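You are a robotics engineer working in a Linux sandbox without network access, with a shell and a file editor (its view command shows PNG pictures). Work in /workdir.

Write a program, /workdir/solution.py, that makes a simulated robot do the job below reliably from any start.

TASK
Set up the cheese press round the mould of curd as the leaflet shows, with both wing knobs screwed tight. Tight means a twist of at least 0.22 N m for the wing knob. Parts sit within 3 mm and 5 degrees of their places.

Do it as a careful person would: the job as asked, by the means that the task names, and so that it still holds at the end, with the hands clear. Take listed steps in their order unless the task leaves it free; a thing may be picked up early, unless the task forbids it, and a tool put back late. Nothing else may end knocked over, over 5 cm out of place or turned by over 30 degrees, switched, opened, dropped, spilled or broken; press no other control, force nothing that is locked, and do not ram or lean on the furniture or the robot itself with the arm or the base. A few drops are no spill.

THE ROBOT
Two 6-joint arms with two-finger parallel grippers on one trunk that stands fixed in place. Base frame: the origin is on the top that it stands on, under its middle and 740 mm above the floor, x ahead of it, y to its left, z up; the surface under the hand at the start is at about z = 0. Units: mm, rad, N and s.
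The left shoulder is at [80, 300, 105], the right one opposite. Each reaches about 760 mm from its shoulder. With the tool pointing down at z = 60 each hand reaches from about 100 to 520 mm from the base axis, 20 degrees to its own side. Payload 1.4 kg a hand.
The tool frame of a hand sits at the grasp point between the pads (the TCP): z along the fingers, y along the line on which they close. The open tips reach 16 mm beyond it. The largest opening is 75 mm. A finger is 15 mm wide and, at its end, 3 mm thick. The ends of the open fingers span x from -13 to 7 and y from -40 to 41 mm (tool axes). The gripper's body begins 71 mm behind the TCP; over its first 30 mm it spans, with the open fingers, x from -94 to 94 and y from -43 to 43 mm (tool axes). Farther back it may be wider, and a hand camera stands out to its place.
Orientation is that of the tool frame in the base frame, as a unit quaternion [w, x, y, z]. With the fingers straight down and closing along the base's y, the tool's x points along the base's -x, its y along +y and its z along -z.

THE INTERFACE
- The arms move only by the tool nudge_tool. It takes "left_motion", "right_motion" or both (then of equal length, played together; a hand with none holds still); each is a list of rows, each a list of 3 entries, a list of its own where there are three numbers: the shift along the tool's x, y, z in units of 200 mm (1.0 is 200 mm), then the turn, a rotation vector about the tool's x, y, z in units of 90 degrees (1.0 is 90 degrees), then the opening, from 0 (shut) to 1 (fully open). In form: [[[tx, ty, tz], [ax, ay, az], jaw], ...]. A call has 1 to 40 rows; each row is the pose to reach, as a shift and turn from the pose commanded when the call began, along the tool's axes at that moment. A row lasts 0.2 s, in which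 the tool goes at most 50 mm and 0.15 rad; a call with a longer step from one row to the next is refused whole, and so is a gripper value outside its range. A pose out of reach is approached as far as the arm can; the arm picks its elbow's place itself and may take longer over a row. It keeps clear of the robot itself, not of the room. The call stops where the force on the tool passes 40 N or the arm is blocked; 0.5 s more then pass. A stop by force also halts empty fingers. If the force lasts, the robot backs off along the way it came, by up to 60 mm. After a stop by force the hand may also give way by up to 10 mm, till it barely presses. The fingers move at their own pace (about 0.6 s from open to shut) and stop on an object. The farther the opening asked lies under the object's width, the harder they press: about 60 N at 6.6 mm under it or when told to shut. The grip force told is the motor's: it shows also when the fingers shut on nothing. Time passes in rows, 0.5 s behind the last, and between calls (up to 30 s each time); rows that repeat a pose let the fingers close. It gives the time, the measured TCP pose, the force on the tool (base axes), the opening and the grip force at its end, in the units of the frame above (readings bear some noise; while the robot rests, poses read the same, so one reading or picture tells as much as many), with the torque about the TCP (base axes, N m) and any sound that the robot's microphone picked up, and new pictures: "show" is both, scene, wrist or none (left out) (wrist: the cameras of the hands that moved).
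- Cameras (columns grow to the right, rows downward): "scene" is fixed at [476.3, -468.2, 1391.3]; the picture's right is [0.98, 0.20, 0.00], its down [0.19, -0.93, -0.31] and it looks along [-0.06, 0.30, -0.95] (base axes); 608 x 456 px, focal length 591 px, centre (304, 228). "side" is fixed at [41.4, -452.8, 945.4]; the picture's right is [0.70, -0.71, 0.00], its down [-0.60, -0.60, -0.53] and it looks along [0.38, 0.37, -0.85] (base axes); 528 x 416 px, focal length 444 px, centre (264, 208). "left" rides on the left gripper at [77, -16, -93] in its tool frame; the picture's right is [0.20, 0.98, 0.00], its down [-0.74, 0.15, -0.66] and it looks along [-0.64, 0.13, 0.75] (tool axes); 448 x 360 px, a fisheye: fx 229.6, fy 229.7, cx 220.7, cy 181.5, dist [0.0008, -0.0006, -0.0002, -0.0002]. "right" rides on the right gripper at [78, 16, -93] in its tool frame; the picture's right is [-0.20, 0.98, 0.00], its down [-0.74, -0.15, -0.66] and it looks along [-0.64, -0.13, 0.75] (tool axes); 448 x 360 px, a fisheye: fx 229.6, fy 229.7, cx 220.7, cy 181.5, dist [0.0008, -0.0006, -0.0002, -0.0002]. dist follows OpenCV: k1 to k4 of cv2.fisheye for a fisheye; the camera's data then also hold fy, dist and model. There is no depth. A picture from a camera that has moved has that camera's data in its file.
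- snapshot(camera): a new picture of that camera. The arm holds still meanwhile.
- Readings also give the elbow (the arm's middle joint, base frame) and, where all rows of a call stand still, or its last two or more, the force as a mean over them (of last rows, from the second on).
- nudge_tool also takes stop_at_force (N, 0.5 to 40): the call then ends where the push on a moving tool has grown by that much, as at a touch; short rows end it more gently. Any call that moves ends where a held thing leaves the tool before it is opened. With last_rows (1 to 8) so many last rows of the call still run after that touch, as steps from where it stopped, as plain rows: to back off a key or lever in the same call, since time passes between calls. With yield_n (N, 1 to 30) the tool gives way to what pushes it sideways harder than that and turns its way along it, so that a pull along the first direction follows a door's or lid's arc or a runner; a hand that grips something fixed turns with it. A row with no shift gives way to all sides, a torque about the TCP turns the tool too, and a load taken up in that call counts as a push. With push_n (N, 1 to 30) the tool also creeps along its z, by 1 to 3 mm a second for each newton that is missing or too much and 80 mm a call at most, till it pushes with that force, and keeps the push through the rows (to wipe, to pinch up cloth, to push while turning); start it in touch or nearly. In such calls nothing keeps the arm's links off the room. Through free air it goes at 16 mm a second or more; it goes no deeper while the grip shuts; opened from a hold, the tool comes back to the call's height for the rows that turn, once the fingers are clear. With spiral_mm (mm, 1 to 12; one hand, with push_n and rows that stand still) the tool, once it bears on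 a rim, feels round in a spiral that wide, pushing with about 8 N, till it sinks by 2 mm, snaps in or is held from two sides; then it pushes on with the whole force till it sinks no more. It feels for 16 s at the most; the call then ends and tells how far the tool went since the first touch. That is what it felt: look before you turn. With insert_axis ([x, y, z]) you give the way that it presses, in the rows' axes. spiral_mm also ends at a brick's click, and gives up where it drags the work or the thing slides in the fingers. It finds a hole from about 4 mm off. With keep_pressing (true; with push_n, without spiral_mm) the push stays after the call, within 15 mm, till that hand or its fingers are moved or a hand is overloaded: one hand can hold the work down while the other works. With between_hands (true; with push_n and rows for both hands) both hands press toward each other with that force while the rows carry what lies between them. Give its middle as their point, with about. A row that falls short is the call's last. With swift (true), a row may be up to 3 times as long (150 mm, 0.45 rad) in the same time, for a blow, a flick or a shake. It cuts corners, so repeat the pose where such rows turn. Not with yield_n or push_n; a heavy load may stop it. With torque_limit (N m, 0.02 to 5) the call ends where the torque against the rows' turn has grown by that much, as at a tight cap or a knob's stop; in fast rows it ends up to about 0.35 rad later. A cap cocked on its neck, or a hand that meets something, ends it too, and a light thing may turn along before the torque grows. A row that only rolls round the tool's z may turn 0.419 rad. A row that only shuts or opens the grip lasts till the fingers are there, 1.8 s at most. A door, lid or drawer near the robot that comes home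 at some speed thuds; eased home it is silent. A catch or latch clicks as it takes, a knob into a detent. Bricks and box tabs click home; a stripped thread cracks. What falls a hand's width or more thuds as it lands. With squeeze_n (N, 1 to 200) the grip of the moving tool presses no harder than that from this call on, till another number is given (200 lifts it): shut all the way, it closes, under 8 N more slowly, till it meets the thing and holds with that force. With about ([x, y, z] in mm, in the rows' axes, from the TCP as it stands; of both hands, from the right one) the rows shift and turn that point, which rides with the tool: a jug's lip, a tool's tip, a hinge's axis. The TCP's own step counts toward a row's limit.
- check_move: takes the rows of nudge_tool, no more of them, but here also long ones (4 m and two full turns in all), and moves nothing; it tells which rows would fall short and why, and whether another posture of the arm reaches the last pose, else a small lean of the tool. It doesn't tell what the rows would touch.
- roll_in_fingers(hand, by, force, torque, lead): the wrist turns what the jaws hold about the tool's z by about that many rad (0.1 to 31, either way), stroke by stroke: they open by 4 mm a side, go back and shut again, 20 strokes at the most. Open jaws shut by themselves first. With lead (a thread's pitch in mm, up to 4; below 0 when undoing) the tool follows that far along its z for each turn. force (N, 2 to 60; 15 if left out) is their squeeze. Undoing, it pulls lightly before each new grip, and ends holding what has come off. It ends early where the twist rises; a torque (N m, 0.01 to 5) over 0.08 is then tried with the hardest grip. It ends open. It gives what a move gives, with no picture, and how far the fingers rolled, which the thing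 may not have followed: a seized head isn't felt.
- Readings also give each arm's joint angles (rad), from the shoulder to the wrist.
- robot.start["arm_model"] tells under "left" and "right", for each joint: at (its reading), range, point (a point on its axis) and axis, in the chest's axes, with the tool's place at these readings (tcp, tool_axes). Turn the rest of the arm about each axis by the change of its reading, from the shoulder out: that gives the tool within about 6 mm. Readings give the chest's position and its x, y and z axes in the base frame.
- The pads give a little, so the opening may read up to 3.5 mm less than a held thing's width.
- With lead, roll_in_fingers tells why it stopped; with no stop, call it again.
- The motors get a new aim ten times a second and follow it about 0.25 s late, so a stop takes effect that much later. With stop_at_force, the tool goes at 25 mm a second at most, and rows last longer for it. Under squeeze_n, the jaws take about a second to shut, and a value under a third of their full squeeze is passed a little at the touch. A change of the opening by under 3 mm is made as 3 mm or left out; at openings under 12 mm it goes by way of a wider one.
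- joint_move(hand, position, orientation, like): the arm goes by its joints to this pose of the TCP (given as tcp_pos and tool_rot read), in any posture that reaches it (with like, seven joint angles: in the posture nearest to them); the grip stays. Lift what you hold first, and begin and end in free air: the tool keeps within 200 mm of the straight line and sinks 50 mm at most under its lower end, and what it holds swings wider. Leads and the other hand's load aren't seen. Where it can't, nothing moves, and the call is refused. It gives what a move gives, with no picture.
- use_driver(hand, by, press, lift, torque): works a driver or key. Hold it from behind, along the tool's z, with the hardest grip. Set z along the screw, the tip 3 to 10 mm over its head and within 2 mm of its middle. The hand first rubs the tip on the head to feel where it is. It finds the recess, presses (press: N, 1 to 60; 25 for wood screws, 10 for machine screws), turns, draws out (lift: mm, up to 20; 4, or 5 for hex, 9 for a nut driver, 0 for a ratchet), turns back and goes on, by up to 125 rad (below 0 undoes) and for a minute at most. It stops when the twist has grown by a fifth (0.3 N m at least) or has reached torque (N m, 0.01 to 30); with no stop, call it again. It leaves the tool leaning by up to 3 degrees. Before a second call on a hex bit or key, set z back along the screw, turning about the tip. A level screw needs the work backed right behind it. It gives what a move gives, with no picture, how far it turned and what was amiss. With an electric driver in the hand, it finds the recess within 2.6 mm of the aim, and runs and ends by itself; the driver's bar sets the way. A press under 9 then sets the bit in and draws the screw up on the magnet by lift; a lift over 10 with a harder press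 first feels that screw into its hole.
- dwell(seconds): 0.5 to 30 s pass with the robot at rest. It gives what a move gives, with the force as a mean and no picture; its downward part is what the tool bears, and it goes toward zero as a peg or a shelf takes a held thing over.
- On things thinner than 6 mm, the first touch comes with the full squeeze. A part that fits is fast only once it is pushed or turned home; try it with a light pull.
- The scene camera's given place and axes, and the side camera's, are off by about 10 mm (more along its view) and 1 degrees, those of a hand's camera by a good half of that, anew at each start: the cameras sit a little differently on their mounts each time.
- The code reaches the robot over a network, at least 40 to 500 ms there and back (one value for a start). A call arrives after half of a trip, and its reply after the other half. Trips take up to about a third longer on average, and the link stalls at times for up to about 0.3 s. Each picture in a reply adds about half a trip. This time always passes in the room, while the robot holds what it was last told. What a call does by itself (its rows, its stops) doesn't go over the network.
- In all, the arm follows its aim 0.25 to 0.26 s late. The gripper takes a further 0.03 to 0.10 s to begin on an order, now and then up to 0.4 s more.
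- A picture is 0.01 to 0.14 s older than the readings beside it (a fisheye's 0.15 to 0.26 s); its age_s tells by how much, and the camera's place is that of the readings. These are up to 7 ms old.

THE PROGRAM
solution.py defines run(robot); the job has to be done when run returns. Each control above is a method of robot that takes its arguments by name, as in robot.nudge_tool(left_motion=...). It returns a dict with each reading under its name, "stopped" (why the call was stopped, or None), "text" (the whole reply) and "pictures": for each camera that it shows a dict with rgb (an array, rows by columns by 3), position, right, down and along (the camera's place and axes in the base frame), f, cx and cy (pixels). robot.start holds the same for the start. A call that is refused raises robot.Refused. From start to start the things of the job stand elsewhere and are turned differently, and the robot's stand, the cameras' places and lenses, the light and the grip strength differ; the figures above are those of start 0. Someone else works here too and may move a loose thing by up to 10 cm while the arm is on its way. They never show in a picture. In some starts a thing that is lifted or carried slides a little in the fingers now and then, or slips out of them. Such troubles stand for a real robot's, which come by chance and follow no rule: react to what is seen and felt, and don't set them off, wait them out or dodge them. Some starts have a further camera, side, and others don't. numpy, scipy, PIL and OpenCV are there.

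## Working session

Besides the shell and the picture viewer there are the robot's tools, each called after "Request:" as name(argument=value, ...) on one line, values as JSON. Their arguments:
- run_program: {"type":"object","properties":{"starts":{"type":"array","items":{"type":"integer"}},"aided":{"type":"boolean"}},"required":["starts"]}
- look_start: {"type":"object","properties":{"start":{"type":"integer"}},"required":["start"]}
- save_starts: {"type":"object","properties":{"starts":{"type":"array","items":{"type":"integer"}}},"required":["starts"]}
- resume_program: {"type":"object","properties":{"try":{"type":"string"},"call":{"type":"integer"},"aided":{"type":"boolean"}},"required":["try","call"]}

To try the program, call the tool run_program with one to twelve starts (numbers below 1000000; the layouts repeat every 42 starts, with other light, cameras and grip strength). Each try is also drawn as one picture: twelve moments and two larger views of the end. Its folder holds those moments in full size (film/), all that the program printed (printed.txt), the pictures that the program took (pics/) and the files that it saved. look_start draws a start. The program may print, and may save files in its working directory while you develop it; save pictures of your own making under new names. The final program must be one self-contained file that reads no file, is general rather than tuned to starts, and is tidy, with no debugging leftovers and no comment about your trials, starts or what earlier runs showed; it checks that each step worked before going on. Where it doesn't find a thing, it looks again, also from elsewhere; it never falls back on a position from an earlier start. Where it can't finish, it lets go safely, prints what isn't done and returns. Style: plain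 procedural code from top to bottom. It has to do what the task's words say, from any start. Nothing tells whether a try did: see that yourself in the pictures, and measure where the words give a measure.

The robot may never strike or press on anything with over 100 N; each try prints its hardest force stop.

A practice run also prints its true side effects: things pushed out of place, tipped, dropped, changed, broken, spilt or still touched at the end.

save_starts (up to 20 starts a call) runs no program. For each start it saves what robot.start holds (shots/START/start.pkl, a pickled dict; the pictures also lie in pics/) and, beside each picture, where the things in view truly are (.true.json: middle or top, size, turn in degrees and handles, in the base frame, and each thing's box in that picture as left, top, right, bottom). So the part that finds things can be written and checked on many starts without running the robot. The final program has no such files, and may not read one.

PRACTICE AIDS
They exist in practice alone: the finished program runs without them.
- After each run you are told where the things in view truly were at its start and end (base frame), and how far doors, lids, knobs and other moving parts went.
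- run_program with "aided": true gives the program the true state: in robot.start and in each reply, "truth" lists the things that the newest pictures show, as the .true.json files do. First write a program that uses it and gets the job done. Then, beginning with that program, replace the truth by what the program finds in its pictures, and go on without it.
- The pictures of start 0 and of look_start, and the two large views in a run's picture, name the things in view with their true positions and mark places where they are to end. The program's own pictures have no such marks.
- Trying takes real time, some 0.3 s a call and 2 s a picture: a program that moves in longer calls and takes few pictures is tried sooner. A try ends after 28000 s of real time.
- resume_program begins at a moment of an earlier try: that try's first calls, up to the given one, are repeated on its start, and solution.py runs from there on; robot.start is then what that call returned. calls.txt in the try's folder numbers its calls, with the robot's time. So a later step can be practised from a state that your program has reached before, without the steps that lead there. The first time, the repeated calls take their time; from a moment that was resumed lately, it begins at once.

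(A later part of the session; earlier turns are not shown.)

View /workdir/v/a.png

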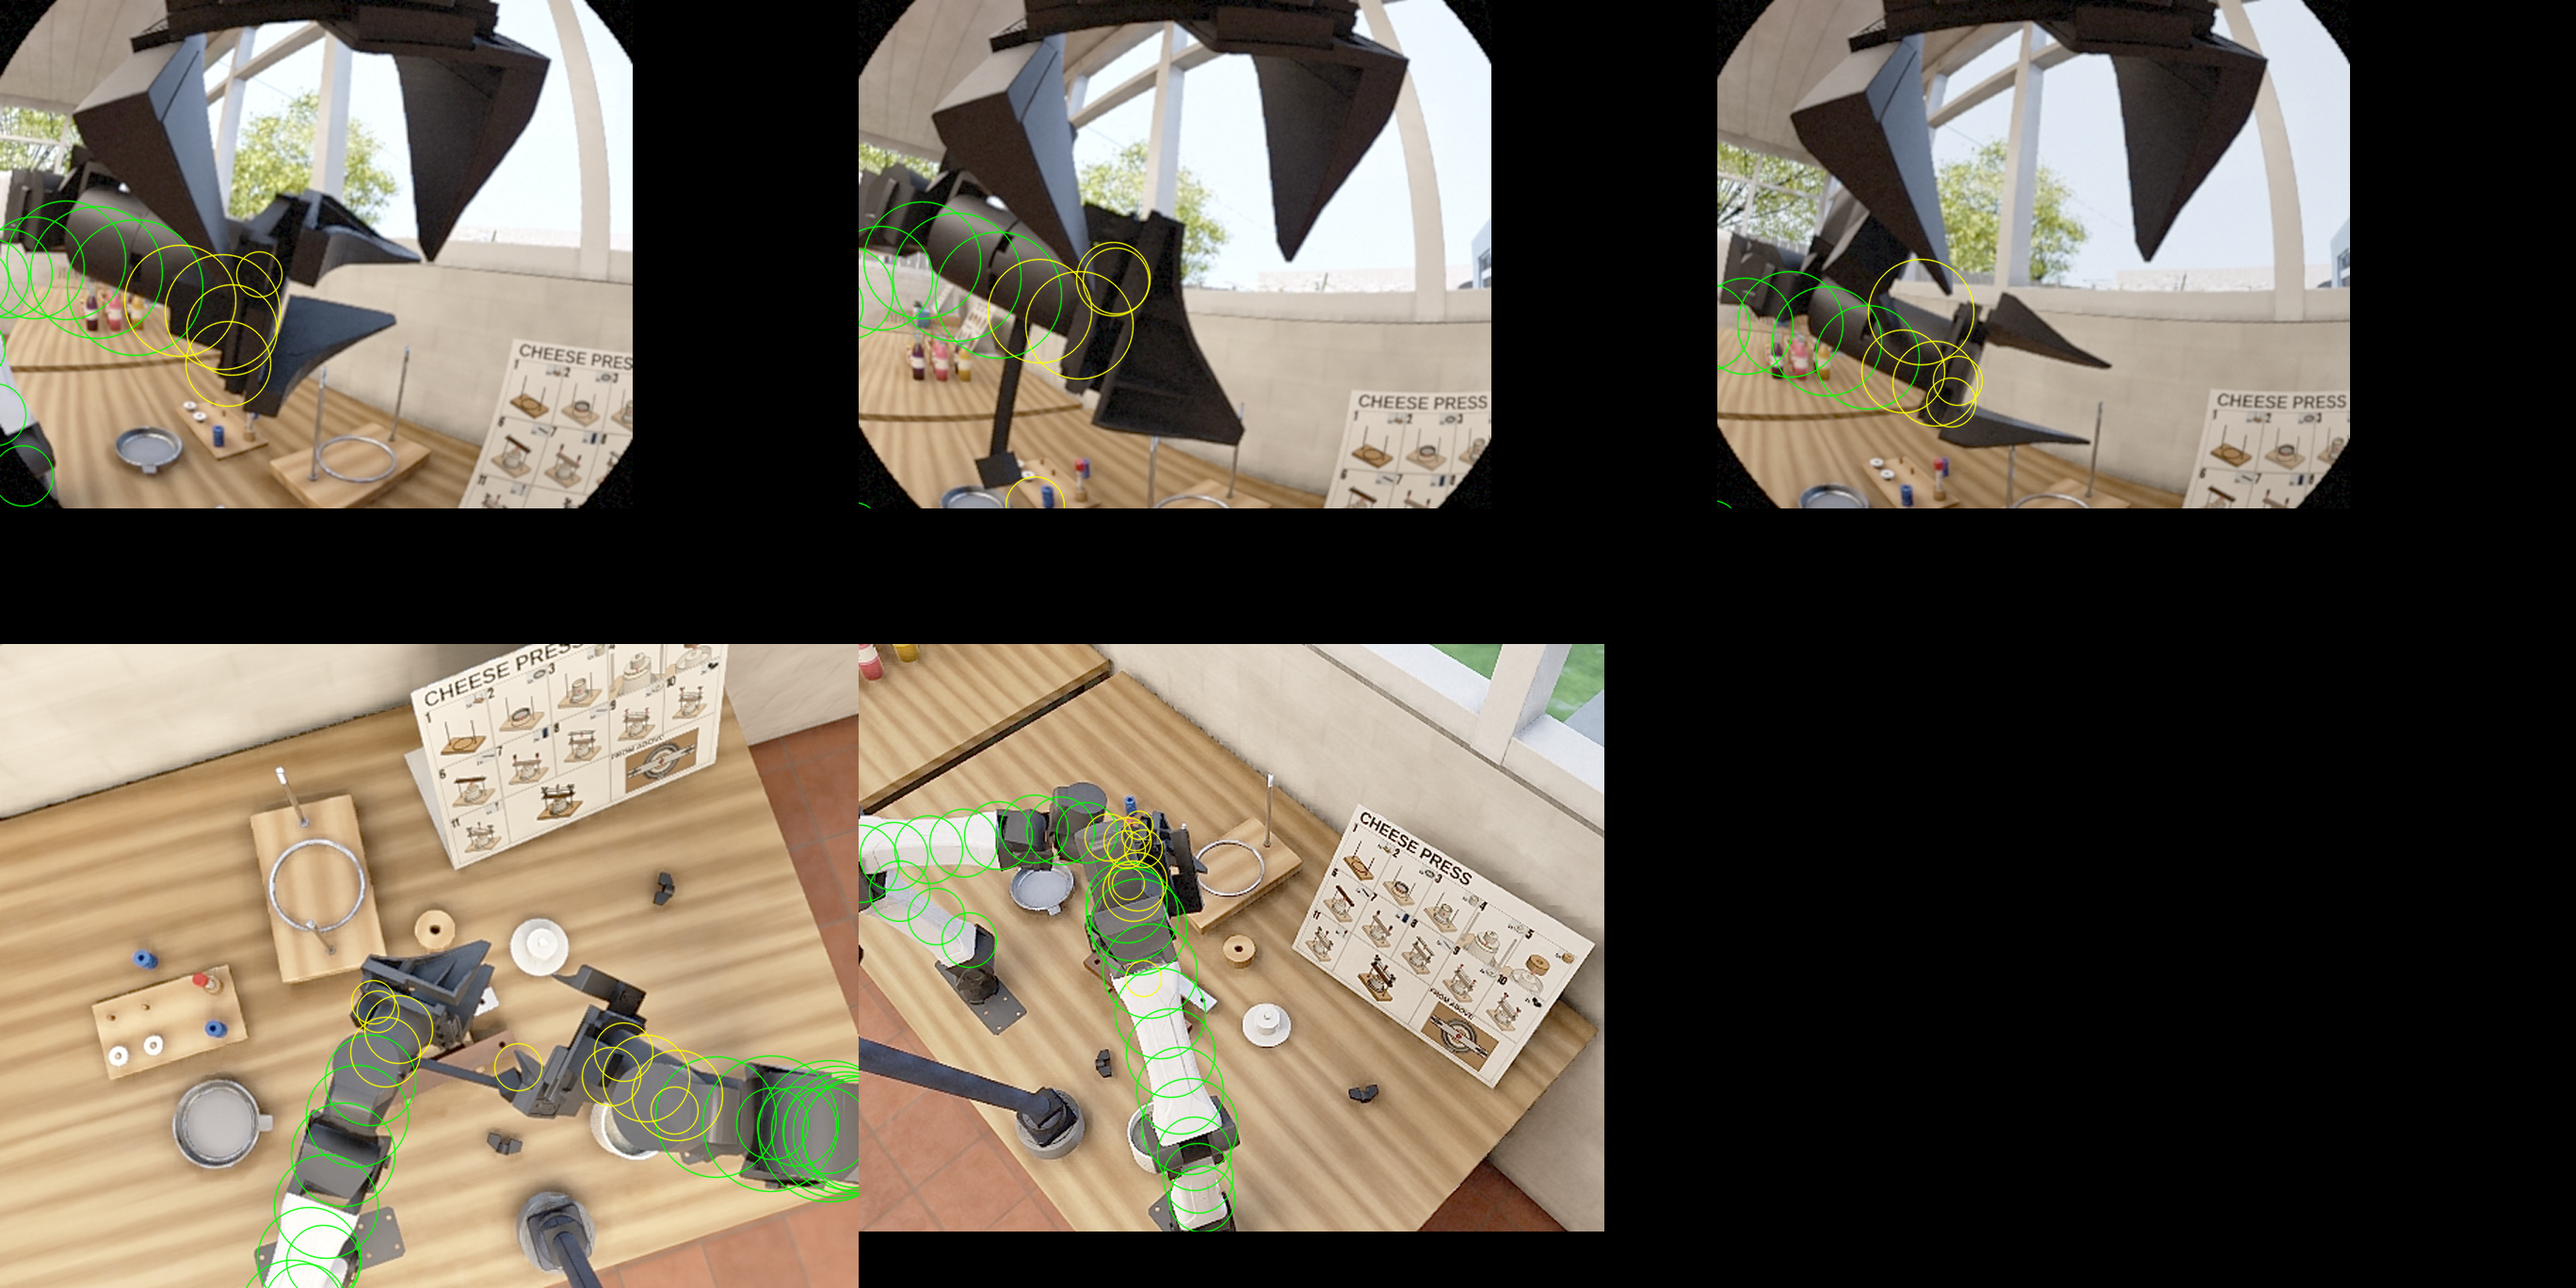

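```bash
cd /workdir && ls && wc -l src/*.py
```

```text
D.json
__pycache__
build.py
dev.py
dv.py
fit1.pkl
fit1.py
fit1b.pkl
fit2.py
fit3.py
fit4.pkl
fit4.py
fit5.pkl
fit5.py
hand.npy
kin0.py
mont.py
p1.txt
p2.txt
pics
plantest.py
resume.txt
rp.py
runs
setd.py
shots
show.py
solution.py
src
start0
t1.py
t2.py
t3.py
t4.pkl
t4.py
t5.py
t6.py
t7.py
t8.py
truth.py
up.py
v
  160 src/a_math.py
  100 src/b_shapes.py
   49 src/c_models.py
  308 src/d_vision.py
   68 src/dev0.py
   19 src/e1.py
   43 src/e2.py
   29 src/e3.py
   34 src/e4.py
   27 src/e5.py
   27 src/e6.py
   22 src/e7.py
   19 src/e8.py
  165 src/e_hand.py
  199 src/f_motion.py
   13 src/g_rest.py
  136 src/h_look.py
  153 src/i_grasp.py
  208 src/j_steps.py
   84 src/k.py
   52 src/y_run.py
  120 src/z_dev.py
 2035 total
```

```bash
cd /workdir && cat src/a_math.py src/b_shapes.py src/c_models.py
```

```text
"""Sets up the cheese press: dish, mould, follower, block, wooden bar, springs, metal bar, washers, knobs and pin.

Every part has a small solid model. One Kalman filter holds the poses of the parts, the cameras and both hands, and is
corrected by fitting the models' edges to the pictures. The same models serve to choose grasps and collision-free paths.
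Lengths are in mm and angles in rad.
"""
import itertools
from types import SimpleNamespace as Record

import cv2
import numpy as np
from scipy.ndimage import minimum_filter1d
from scipy.spatial import ConvexHull
from scipy.spatial.transform import Rotation

cv2.setNumThreads(1)
DEG = np.pi / 180
UP = np.array([0.0, 0.0, 1.0])


# ---------------------------------------------------------------- poses

def rot(vector):
    return cv2.Rodrigues(np.asarray(vector, float))[0]


def rotvec(R):
    return Rotation.from_matrix(R).as_rotvec()


def rx(angle):
    return rot([angle, 0, 0])


def ry(angle):
    return rot([0, angle, 0])


def rz(angle):
    return rot([0, 0, angle])


def pose(R=None, p=(0, 0, 0)):
    T = np.eye(4)
    if R is not None:
        T[:3, :3] = R
    T[:3, 3] = p
    return T


def shift(x, y, z):
    return pose(p=(x, y, z))


def inv(T):
    return pose(T[:3, :3].T, -T[:3, :3].T @ T[:3, 3])


def apply(T, points):
    return points @ T[:3, :3].T + T[:3, 3]


def norm(vectors):
    return np.sqrt((np.asarray(vectors) ** 2).sum(-1))


def unit(vectors):
    vectors = np.asarray(vectors, float)
    return vectors / np.maximum(norm(vectors), 1e-9)[..., None]


def wrap(angle, period=2 * np.pi):
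    return (angle + period / 2) % period - period / 2


def heading(vector):
    return np.arctan2(vector[1], vector[0])


def angle_between(a, b):
    return np.arccos(np.clip(unit(a) @ unit(b), -1, 1))


def turn_onto(a, b):
    """The smallest rotation that takes direction a to direction b."""
    return rot(unit(np.cross(a, b)) * angle_between(a, b))


def blend(A, B, t):
    return pose(A[:3, :3] @ rot(t * rotvec(A[:3, :3].T @ B[:3, :3])), A[:3, 3] + t * (B[:3, 3] - A[:3, 3]))


# ---------------------------------------------------------------- arm kinematics

SIDE = {"left": 1.0, "right": -1.0}
OTHER = {"left": "right", "right": "left"}
JOINT_LOW = np.array([-2.583, -1.535, 0.035, -1.535, 0.035, -2.059])
JOINT_HIGH = np.array([3.019, 2.059, 3.054, 1.535, 3.106, 2.059])
UPPER_ARM, FOREARM, FOREARM_BEND, WRIST = 264.0, np.hypot(245.0, 60.0), np.arctan2(60.0, 245.0), 74.0
WRIST_TO_TCP = np.array([44.0, 0.0, 166.4])
DOWN = np.diag([-1.0, 1.0, -1.0])


def arm_foot(hand):
    return np.array([60.0, 300.0 * SIDE[hand], 0.0])


def arm_points(hand, q):
    """Shoulder, elbow, first and second wrist joint, and the tool pose, for joint angles of shape (..., 6)."""
    s, q = SIDE[hand], np.moveaxis(np.asarray(q, float), -1, 0)[..., None]
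    out = np.cos(q[0]) * [1, 0, 0] - s * np.sin(q[0]) * [0, 1, 0]
    side = np.cross(UP, out)
    pitch, lean, roll = q[1] + q[2] + q[3], s * (q[4] - np.pi / 2), s * q[5]
    along = [out * np.sin(a) + UP * np.cos(a) for a in (q[1], q[1] + q[2] - FOREARM_BEND, pitch)]
    shoulder = arm_foot(hand) + 20 * out + 105 * UP
    elbow = shoulder + UPPER_ARM * along[0]
    knuckle = elbow + FOREARM * along[1]
    wrist = knuckle + WRIST * along[2]
    z = along[2] * np.cos(lean) + side * np.sin(lean)
    x0 = np.cross(side, along[2])
    x = x0 * np.cos(roll) - np.cross(z, x0) * np.sin(roll)
    T = np.zeros(z.shape[:-1] + (4, 4))
    T[..., :3, :3] = np.stack([x, np.cross(z, x), z], -1)
    T[..., :3, 3], T[..., 3, 3] = wrist + T[..., :3, :3] @ WRIST_TO_TCP, 1
    return shoulder, elbow, knuckle, wrist, T


def fk(hand, q):
    return arm_points(hand, q)[-1]


def ik(hand, T):
    """Joint angles for tool poses of shape (..., 4, 4); NaN where the arm is too short."""
    s, R = SIDE[hand], T[..., :3, :3]
    w = T[..., :3, 3] - R @ WRIST_TO_TCP - arm_foot(hand) - 105 * UP
    yaw = np.arctan2(w[..., 1], w[..., 0])
    c, n = np.cos(yaw)[..., None], np.sin(yaw)[..., None]
    out, side, up = c * R[..., 0, :] + n * R[..., 1, :], c * R[..., 1, :] - n * R[..., 0, :], R[..., 2, :]
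    lean = np.arcsin(np.clip(side[..., 2], -1, 1))
    pitch = np.pi - np.arctan2(out[..., 2], -up[..., 2])
    roll = np.arctan2(-side[..., 0], side[..., 1])
    r = np.hypot(w[..., 0], w[..., 1]) - 20 - WRIST * np.sin(pitch)
    z = w[..., 2] - WRIST * np.cos(pitch)
    with np.errstate(invalid="ignore"):
        bend = np.arccos((r * r + z * z - UPPER_ARM ** 2 - FOREARM ** 2) / (2 * UPPER_ARM * FOREARM))
    q1 = np.arctan2(r, z) - np.arctan2(FOREARM * np.sin(bend), UPPER_ARM + FOREARM * np.cos(bend))
    q2 = bend + FOREARM_BEND
    return np.stack([-s * yaw, q1, q2, pitch - q1 - q2, np.pi / 2 + s * lean, s * roll], -1)


def joint_room(q):
    """How far the nearest joint is from its end; a nearly straight elbow counts as an end."""
    room = np.minimum(np.minimum(q - JOINT_LOW, JOINT_HIGH - q).min(-1), 0.5 * (q[..., 2] - FOREARM_BEND - 0.2))
    return np.nan_to_num(room, nan=-1.0)


def arm_jacobian(hand, q):
    """Shift and turn of the tool, in its own axes, for each joint."""
    steps = inv(fk(hand, q)) @ fk(hand, q + 1e-4 * np.eye(6))
    return np.vstack([steps[:, :3, 3].T, steps[:, 2, 1], steps[:, 0, 2], steps[:, 1, 0]]) / 1e-4


# ---------------------------------------------------------------- solid models
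# A piece is a pair: its solids, and its edges as rows of (point, direction, radius, weight). An edge with a radius is the
# outline of a round wire about that point, and so depends on where the camera is.

EDGE_STEP = 1.5


def edge_rows(points, directions, radius=0.0, weight=1.0):
    n = len(points)
    return np.column_stack([points, unit(np.broadcast_to(directions, (n, 3))), np.broadcast_to(radius, n), np.full(n, weight)])


def line(a, b, radius=(0.0, 0.0), weight=1.0):
    a, b = np.asarray(a, float), np.asarray(b, float)
    n = max(1, int(norm(b - a) / EDGE_STEP))
    t = (np.arange(n) + 0.5) / n
    return edge_rows(a + t[:, None] * (b - a), b - a, radius[0] + t * (radius[1] - radius[0]), weight)


def circle(r, z, x=0.0, y=0.0, radius=0.0, weight=1.0):
    a = np.linspace(0, 2 * np.pi, max(12, int(2 * np.pi * r / EDGE_STEP)), endpoint=False)
    points = np.column_stack([x + r * np.cos(a), y + r * np.sin(a), np.full(len(a), z)])
    return edge_rows(points, np.column_stack([-np.sin(a), np.cos(a), 0 * a]), radius, weight)


def drawn(*edges):
    return [], list(edges)


def hoop(r, z, thickness, weight=1.0):
    return drawn(circle(r, z, radius=thickness / 2, weight=weight), circle(r, z, radius=-thickness / 2, weight=weight))


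def tube(r, z0, z1, bore=0.0, x=0.0, y=0.0, top=None, weights=(1.0, 1.0, 1.0)):
    """An upright cylinder, cone or pipe; the weights are those of its foot, its sides and its top."""
    top = r if top is None else top
    edges = [circle(r, z0, x, y, weight=weights[0]), circle(top, z1, x, y, weight=weights[2])]
    edges += [line((x, y, z0), (x, y, z1), (s * r, s * top), weights[1]) for s in (-1, 1)]
    if bore:
        edges += [circle(bore, z0, x, y, weight=weights[0]), circle(bore + top - r, z1, x, y, weight=weights[2])]
    solid = Record(planes=None, x=x, y=y, r=min(r, top), wide=max(r, top), bore=bore, z0=z0, z1=z1,
                   corners=np.vstack([edges[0][::4, :3], edges[1][::4, :3]]))
    return [solid], edges


def hull(corners, weight=1.0):
    corners = np.array(corners, float)
    planes = ConvexHull(corners).equations
    planes = planes[np.unique(planes.round(3) + 0.0, axis=0, return_index=True)[1]]
    lies_on, edges = np.abs(corners @ planes[:, :3].T + planes[:, 3]) < 1e-3, []
    for i, j in zip(*np.triu_indices(len(corners), 1)):
        normals = planes[lies_on[i] & lies_on[j], :3]
        if len(normals) > 1 and (normals @ normals.T).min() < 0.97:
            edges.append(line(corners[i], corners[j], weight=weight))
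    return [Record(planes=planes, corners=corners)], edges


def box(xs, ys, zs, weight=1.0):
    return hull([(x, y, z) for x in xs for y in ys for z in zs], weight)


def model(*pieces):
    solids = [solid for piece in pieces for solid in piece[0]]
    edges = np.vstack([edge for piece in pieces for edge in piece[1]])
    corners = np.vstack([solid.corners for solid in solids])
    middle = (corners.min(0) + corners.max(0)) / 2
    return Record(solids=solids, edges=edges[edges[:, 7] > 0], corners=corners, middle=middle,
                  radius=norm(corners - middle).max() + 1)


def solid_distance(solid, p):
    """Distance from points to a solid, below zero inside; somewhat too small off a hull's corners."""
    if solid.planes is not None:
        return (p @ solid.planes[:, :3].T + solid.planes[:, 3]).max(-1)
    r = np.hypot(p[..., 0] - solid.x, p[..., 1] - solid.y)
    radial = np.maximum(r - solid.wide, solid.bore - r) if solid.bore else r - solid.wide
    axial = np.maximum(solid.z0 - p[..., 2], p[..., 2] - solid.z1)
    return np.hypot(np.maximum(radial, 0), np.maximum(axial, 0)) + np.minimum(np.maximum(radial, axial), 0)


def length_inside(solid, eye, points):
    """How far each line of sight from the eye to the points runs inside a solid."""
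    ray = points - eye + 1e-7
    if solid.planes is not None:
        rate = ray @ solid.planes[:, :3].T
        t = -(solid.planes[:, :3] @ eye + solid.planes[:, 3]) / (rate + 1e-12)
        enter, leave = np.where(rate < 0, t, 0).max(1), np.where(rate >= 0, t, 1).min(1)
        return np.maximum(np.minimum(leave, 1) - np.maximum(enter, 0), 0) * norm(ray)
    ta, tb = (solid.z0 - eye[2]) / ray[:, 2], (solid.z1 - eye[2]) / ray[:, 2]
    enter, leave = np.maximum(np.minimum(ta, tb), 0), np.minimum(np.maximum(ta, tb), 1)
    off = eye[:2] - (solid.x, solid.y)
    a = (ray[:, :2] ** 2).sum(1)
    nearest = -(ray[:, :2] @ off) / a
    total = 0
    for r, sign in ((solid.r - 0.3, 1), (solid.bore + 0.3, -1))[:2 if solid.bore else 1]:
        half = np.sqrt(np.maximum(nearest ** 2 - (off @ off - r * r) / a, 0))
        total = total + sign * np.maximum(np.minimum(leave, nearest + half) - np.maximum(enter, nearest - half), 0)
    return total * norm(ray)


D = dict(bh=30.0, bz0=6.5, ringR=63.9, ringz=34.1, ringt=4.4, rodr=3.8, colr=7.0, colz=36.3, rodtop=223.5,
         dishb=58.0, disht=60.0, dishh=20.4, dishw=3.2, iringR=48.4, iringz=6.5, iringt=5.7, spw=10.6, spz=16.7,
         mr=45.4, mh=72.0, mw=3.7, curd=45.0, fr=41.7, fh=7.5, fbr=21.3, fbh=36.0, fpr=6.0, fph=45.0,
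         kr=28.0, kh=25.6, kb=7.5, wy=16.0, wh=18.2, whole=4.8, my=14.2, mz=9.5, mhole=4.7, mmid=5.3,
         sr=10.4, sh=37.8, sb=4.6, war=13.4, wah=4.5, wab=5.0, pr=5.1, phr=8.7, phz=69.0, ph=85.0,
         hubr=8.5, hubh=14.0, hubb=4.0, wt=2.6, w0=7.0, w1=24.0, wz0=2.0, wz1=10.5, wz2=23.5, wz3=23.8,
         pbh=9.7, sockr=11.8, sockx=75.0, socky=28.6, restx=54.0, resty=54.0, restw=6.5, resth=13.5, restc=8.0)
ROD_X = 95.0
FINGER = np.array([  # z, then the front and back x, then the inner and outer y
    (16, 5.1, -5.4, 0.15, 2.55), (13, 5.0, -8.3, 0.1, 3.15), (0, 5.0, -20, 0.3, 5.2), (-20, 5.2, -38, 1.5, 10.65),
    (-38, 5.15, -55.2, 2.65, 18.5), (-52, 4.7, -91, 3.6, 24.7), (-62, 4, -91, 4.6, 25.1)])


def finger(side):
    rings = [[(x, side * y, z) for x in (front, back) for y in (inner, outer)] for z, front, back, inner, outer in FINGER]
    ridges = [line(a, b) for k in range(5) for a, b in list(zip(rings[k], rings[k + 1]))[:4 if k < 4 else 2]]
    end = [line(rings[0][i], rings[0][j]) for i, j in ((0, 1), (1, 3), (3, 2), (2, 0))]
    return model(drawn(*ridges, *end), *[hull(sum(rings[i:j + 1], []), 0) for i, j in ((0, 2), (2, 3), (3, 4), (4, 6))])


def build_models(D):
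    d = Record(**D)
    rods = [piece for x in (-ROD_X, ROD_X) for piece in (tube(d.rodr, d.bh, d.rodtop, x=x, weights=(0, 1, 1)), tube(d.colr, d.bh, d.colz, x=x, weights=(.5, .5, .5)))]
    wing = [(d.w0, d.wz0), (d.w0, d.wz2), (d.w1, d.wz3), (d.w1, d.wz1), (d.w0 + 2, d.wz0)]
    return dict(
        base=model(box((-125, 125), (-75, 75), (d.bz0, d.bh), 0.6), hoop(d.ringR, d.ringz, d.ringt), *rods),
        dish=model(tube(d.dishb, 0, d.dishh, d.dishb - d.dishw, top=d.disht), tube(d.dishb - 1, 0, 4, weights=(0, 0, 0)), hoop(d.iringR, d.iringz, d.iringt, 0.5),
                   box((-d.spw, d.spw), (-76, -59), (d.spz, d.dishh))),
        mould=model(tube(d.mr, 0, d.mh, d.mr - d.mw), tube(d.mr - d.mw, 0, d.curd, weights=(0, 0, 0.3))),
        follower=model(tube(d.fr, 0, d.fh), tube(d.fbr, d.fh, d.fbh), tube(d.fpr, d.fbh, d.fph, weights=(.5, .5, .5))),
        block=model(tube(d.kr, 0, d.kh, d.kb)),
        wooden_bar=model(box((-115, 115), (-d.wy, d.wy), (0, d.wh)), drawn(*[circle(d.whole, z, x) for x in (-ROD_X, ROD_X) for z in (0, d.wh)])),
        metal_bar=model(box((-115, 115), (-d.my, d.my), (0, d.mz)), drawn(*[circle(r, z, x) for x, r in ((-ROD_X, d.mhole), (0, d.mmid), (ROD_X, d.mhole)) for z in (0, d.mz)])),
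        spring=model(tube(d.sr, 0, d.sh, d.sb)),
        washer=model(tube(d.war, 0, d.wah, d.wab)),
        pin=model(tube(d.pr, 0, d.phz), tube(d.phr, d.phz, d.ph)),
        knob=model(tube(d.hubr, 0, d.hubh, d.hubb), *[hull([(s * x, y, z) for x, z in wing for y in (-d.wt, d.wt)]) for s in (-1, 1)]),
        board=model(box((-100, 100), (-55, 55), (0, d.pbh)), tube(d.sockr, d.pbh, 35, 5.5, d.sockx, d.socky)),
        rest=model(*[box((x - d.restw, x + d.restw), (-d.resty, d.resty), (0, d.resth)) for x in (-d.restx, d.restx)], box((-d.restx, d.restx), (-d.restc, d.restc), (0, 5))),
        leaflet=model(hull([(x, y, z) for x in (-210, 210) for y, z in ((-96, 0), (96, 0), (0, 265))])),
        finger_a=finger(1),
        finger_b=finger(-1),
        palm=model(box((-96, 4), (-44, 44), (-82, -62.5), 0), tube(28, -190, -82, x=-44, weights=(0, 0, 0))),
    )


MODELS = build_models(D)
```

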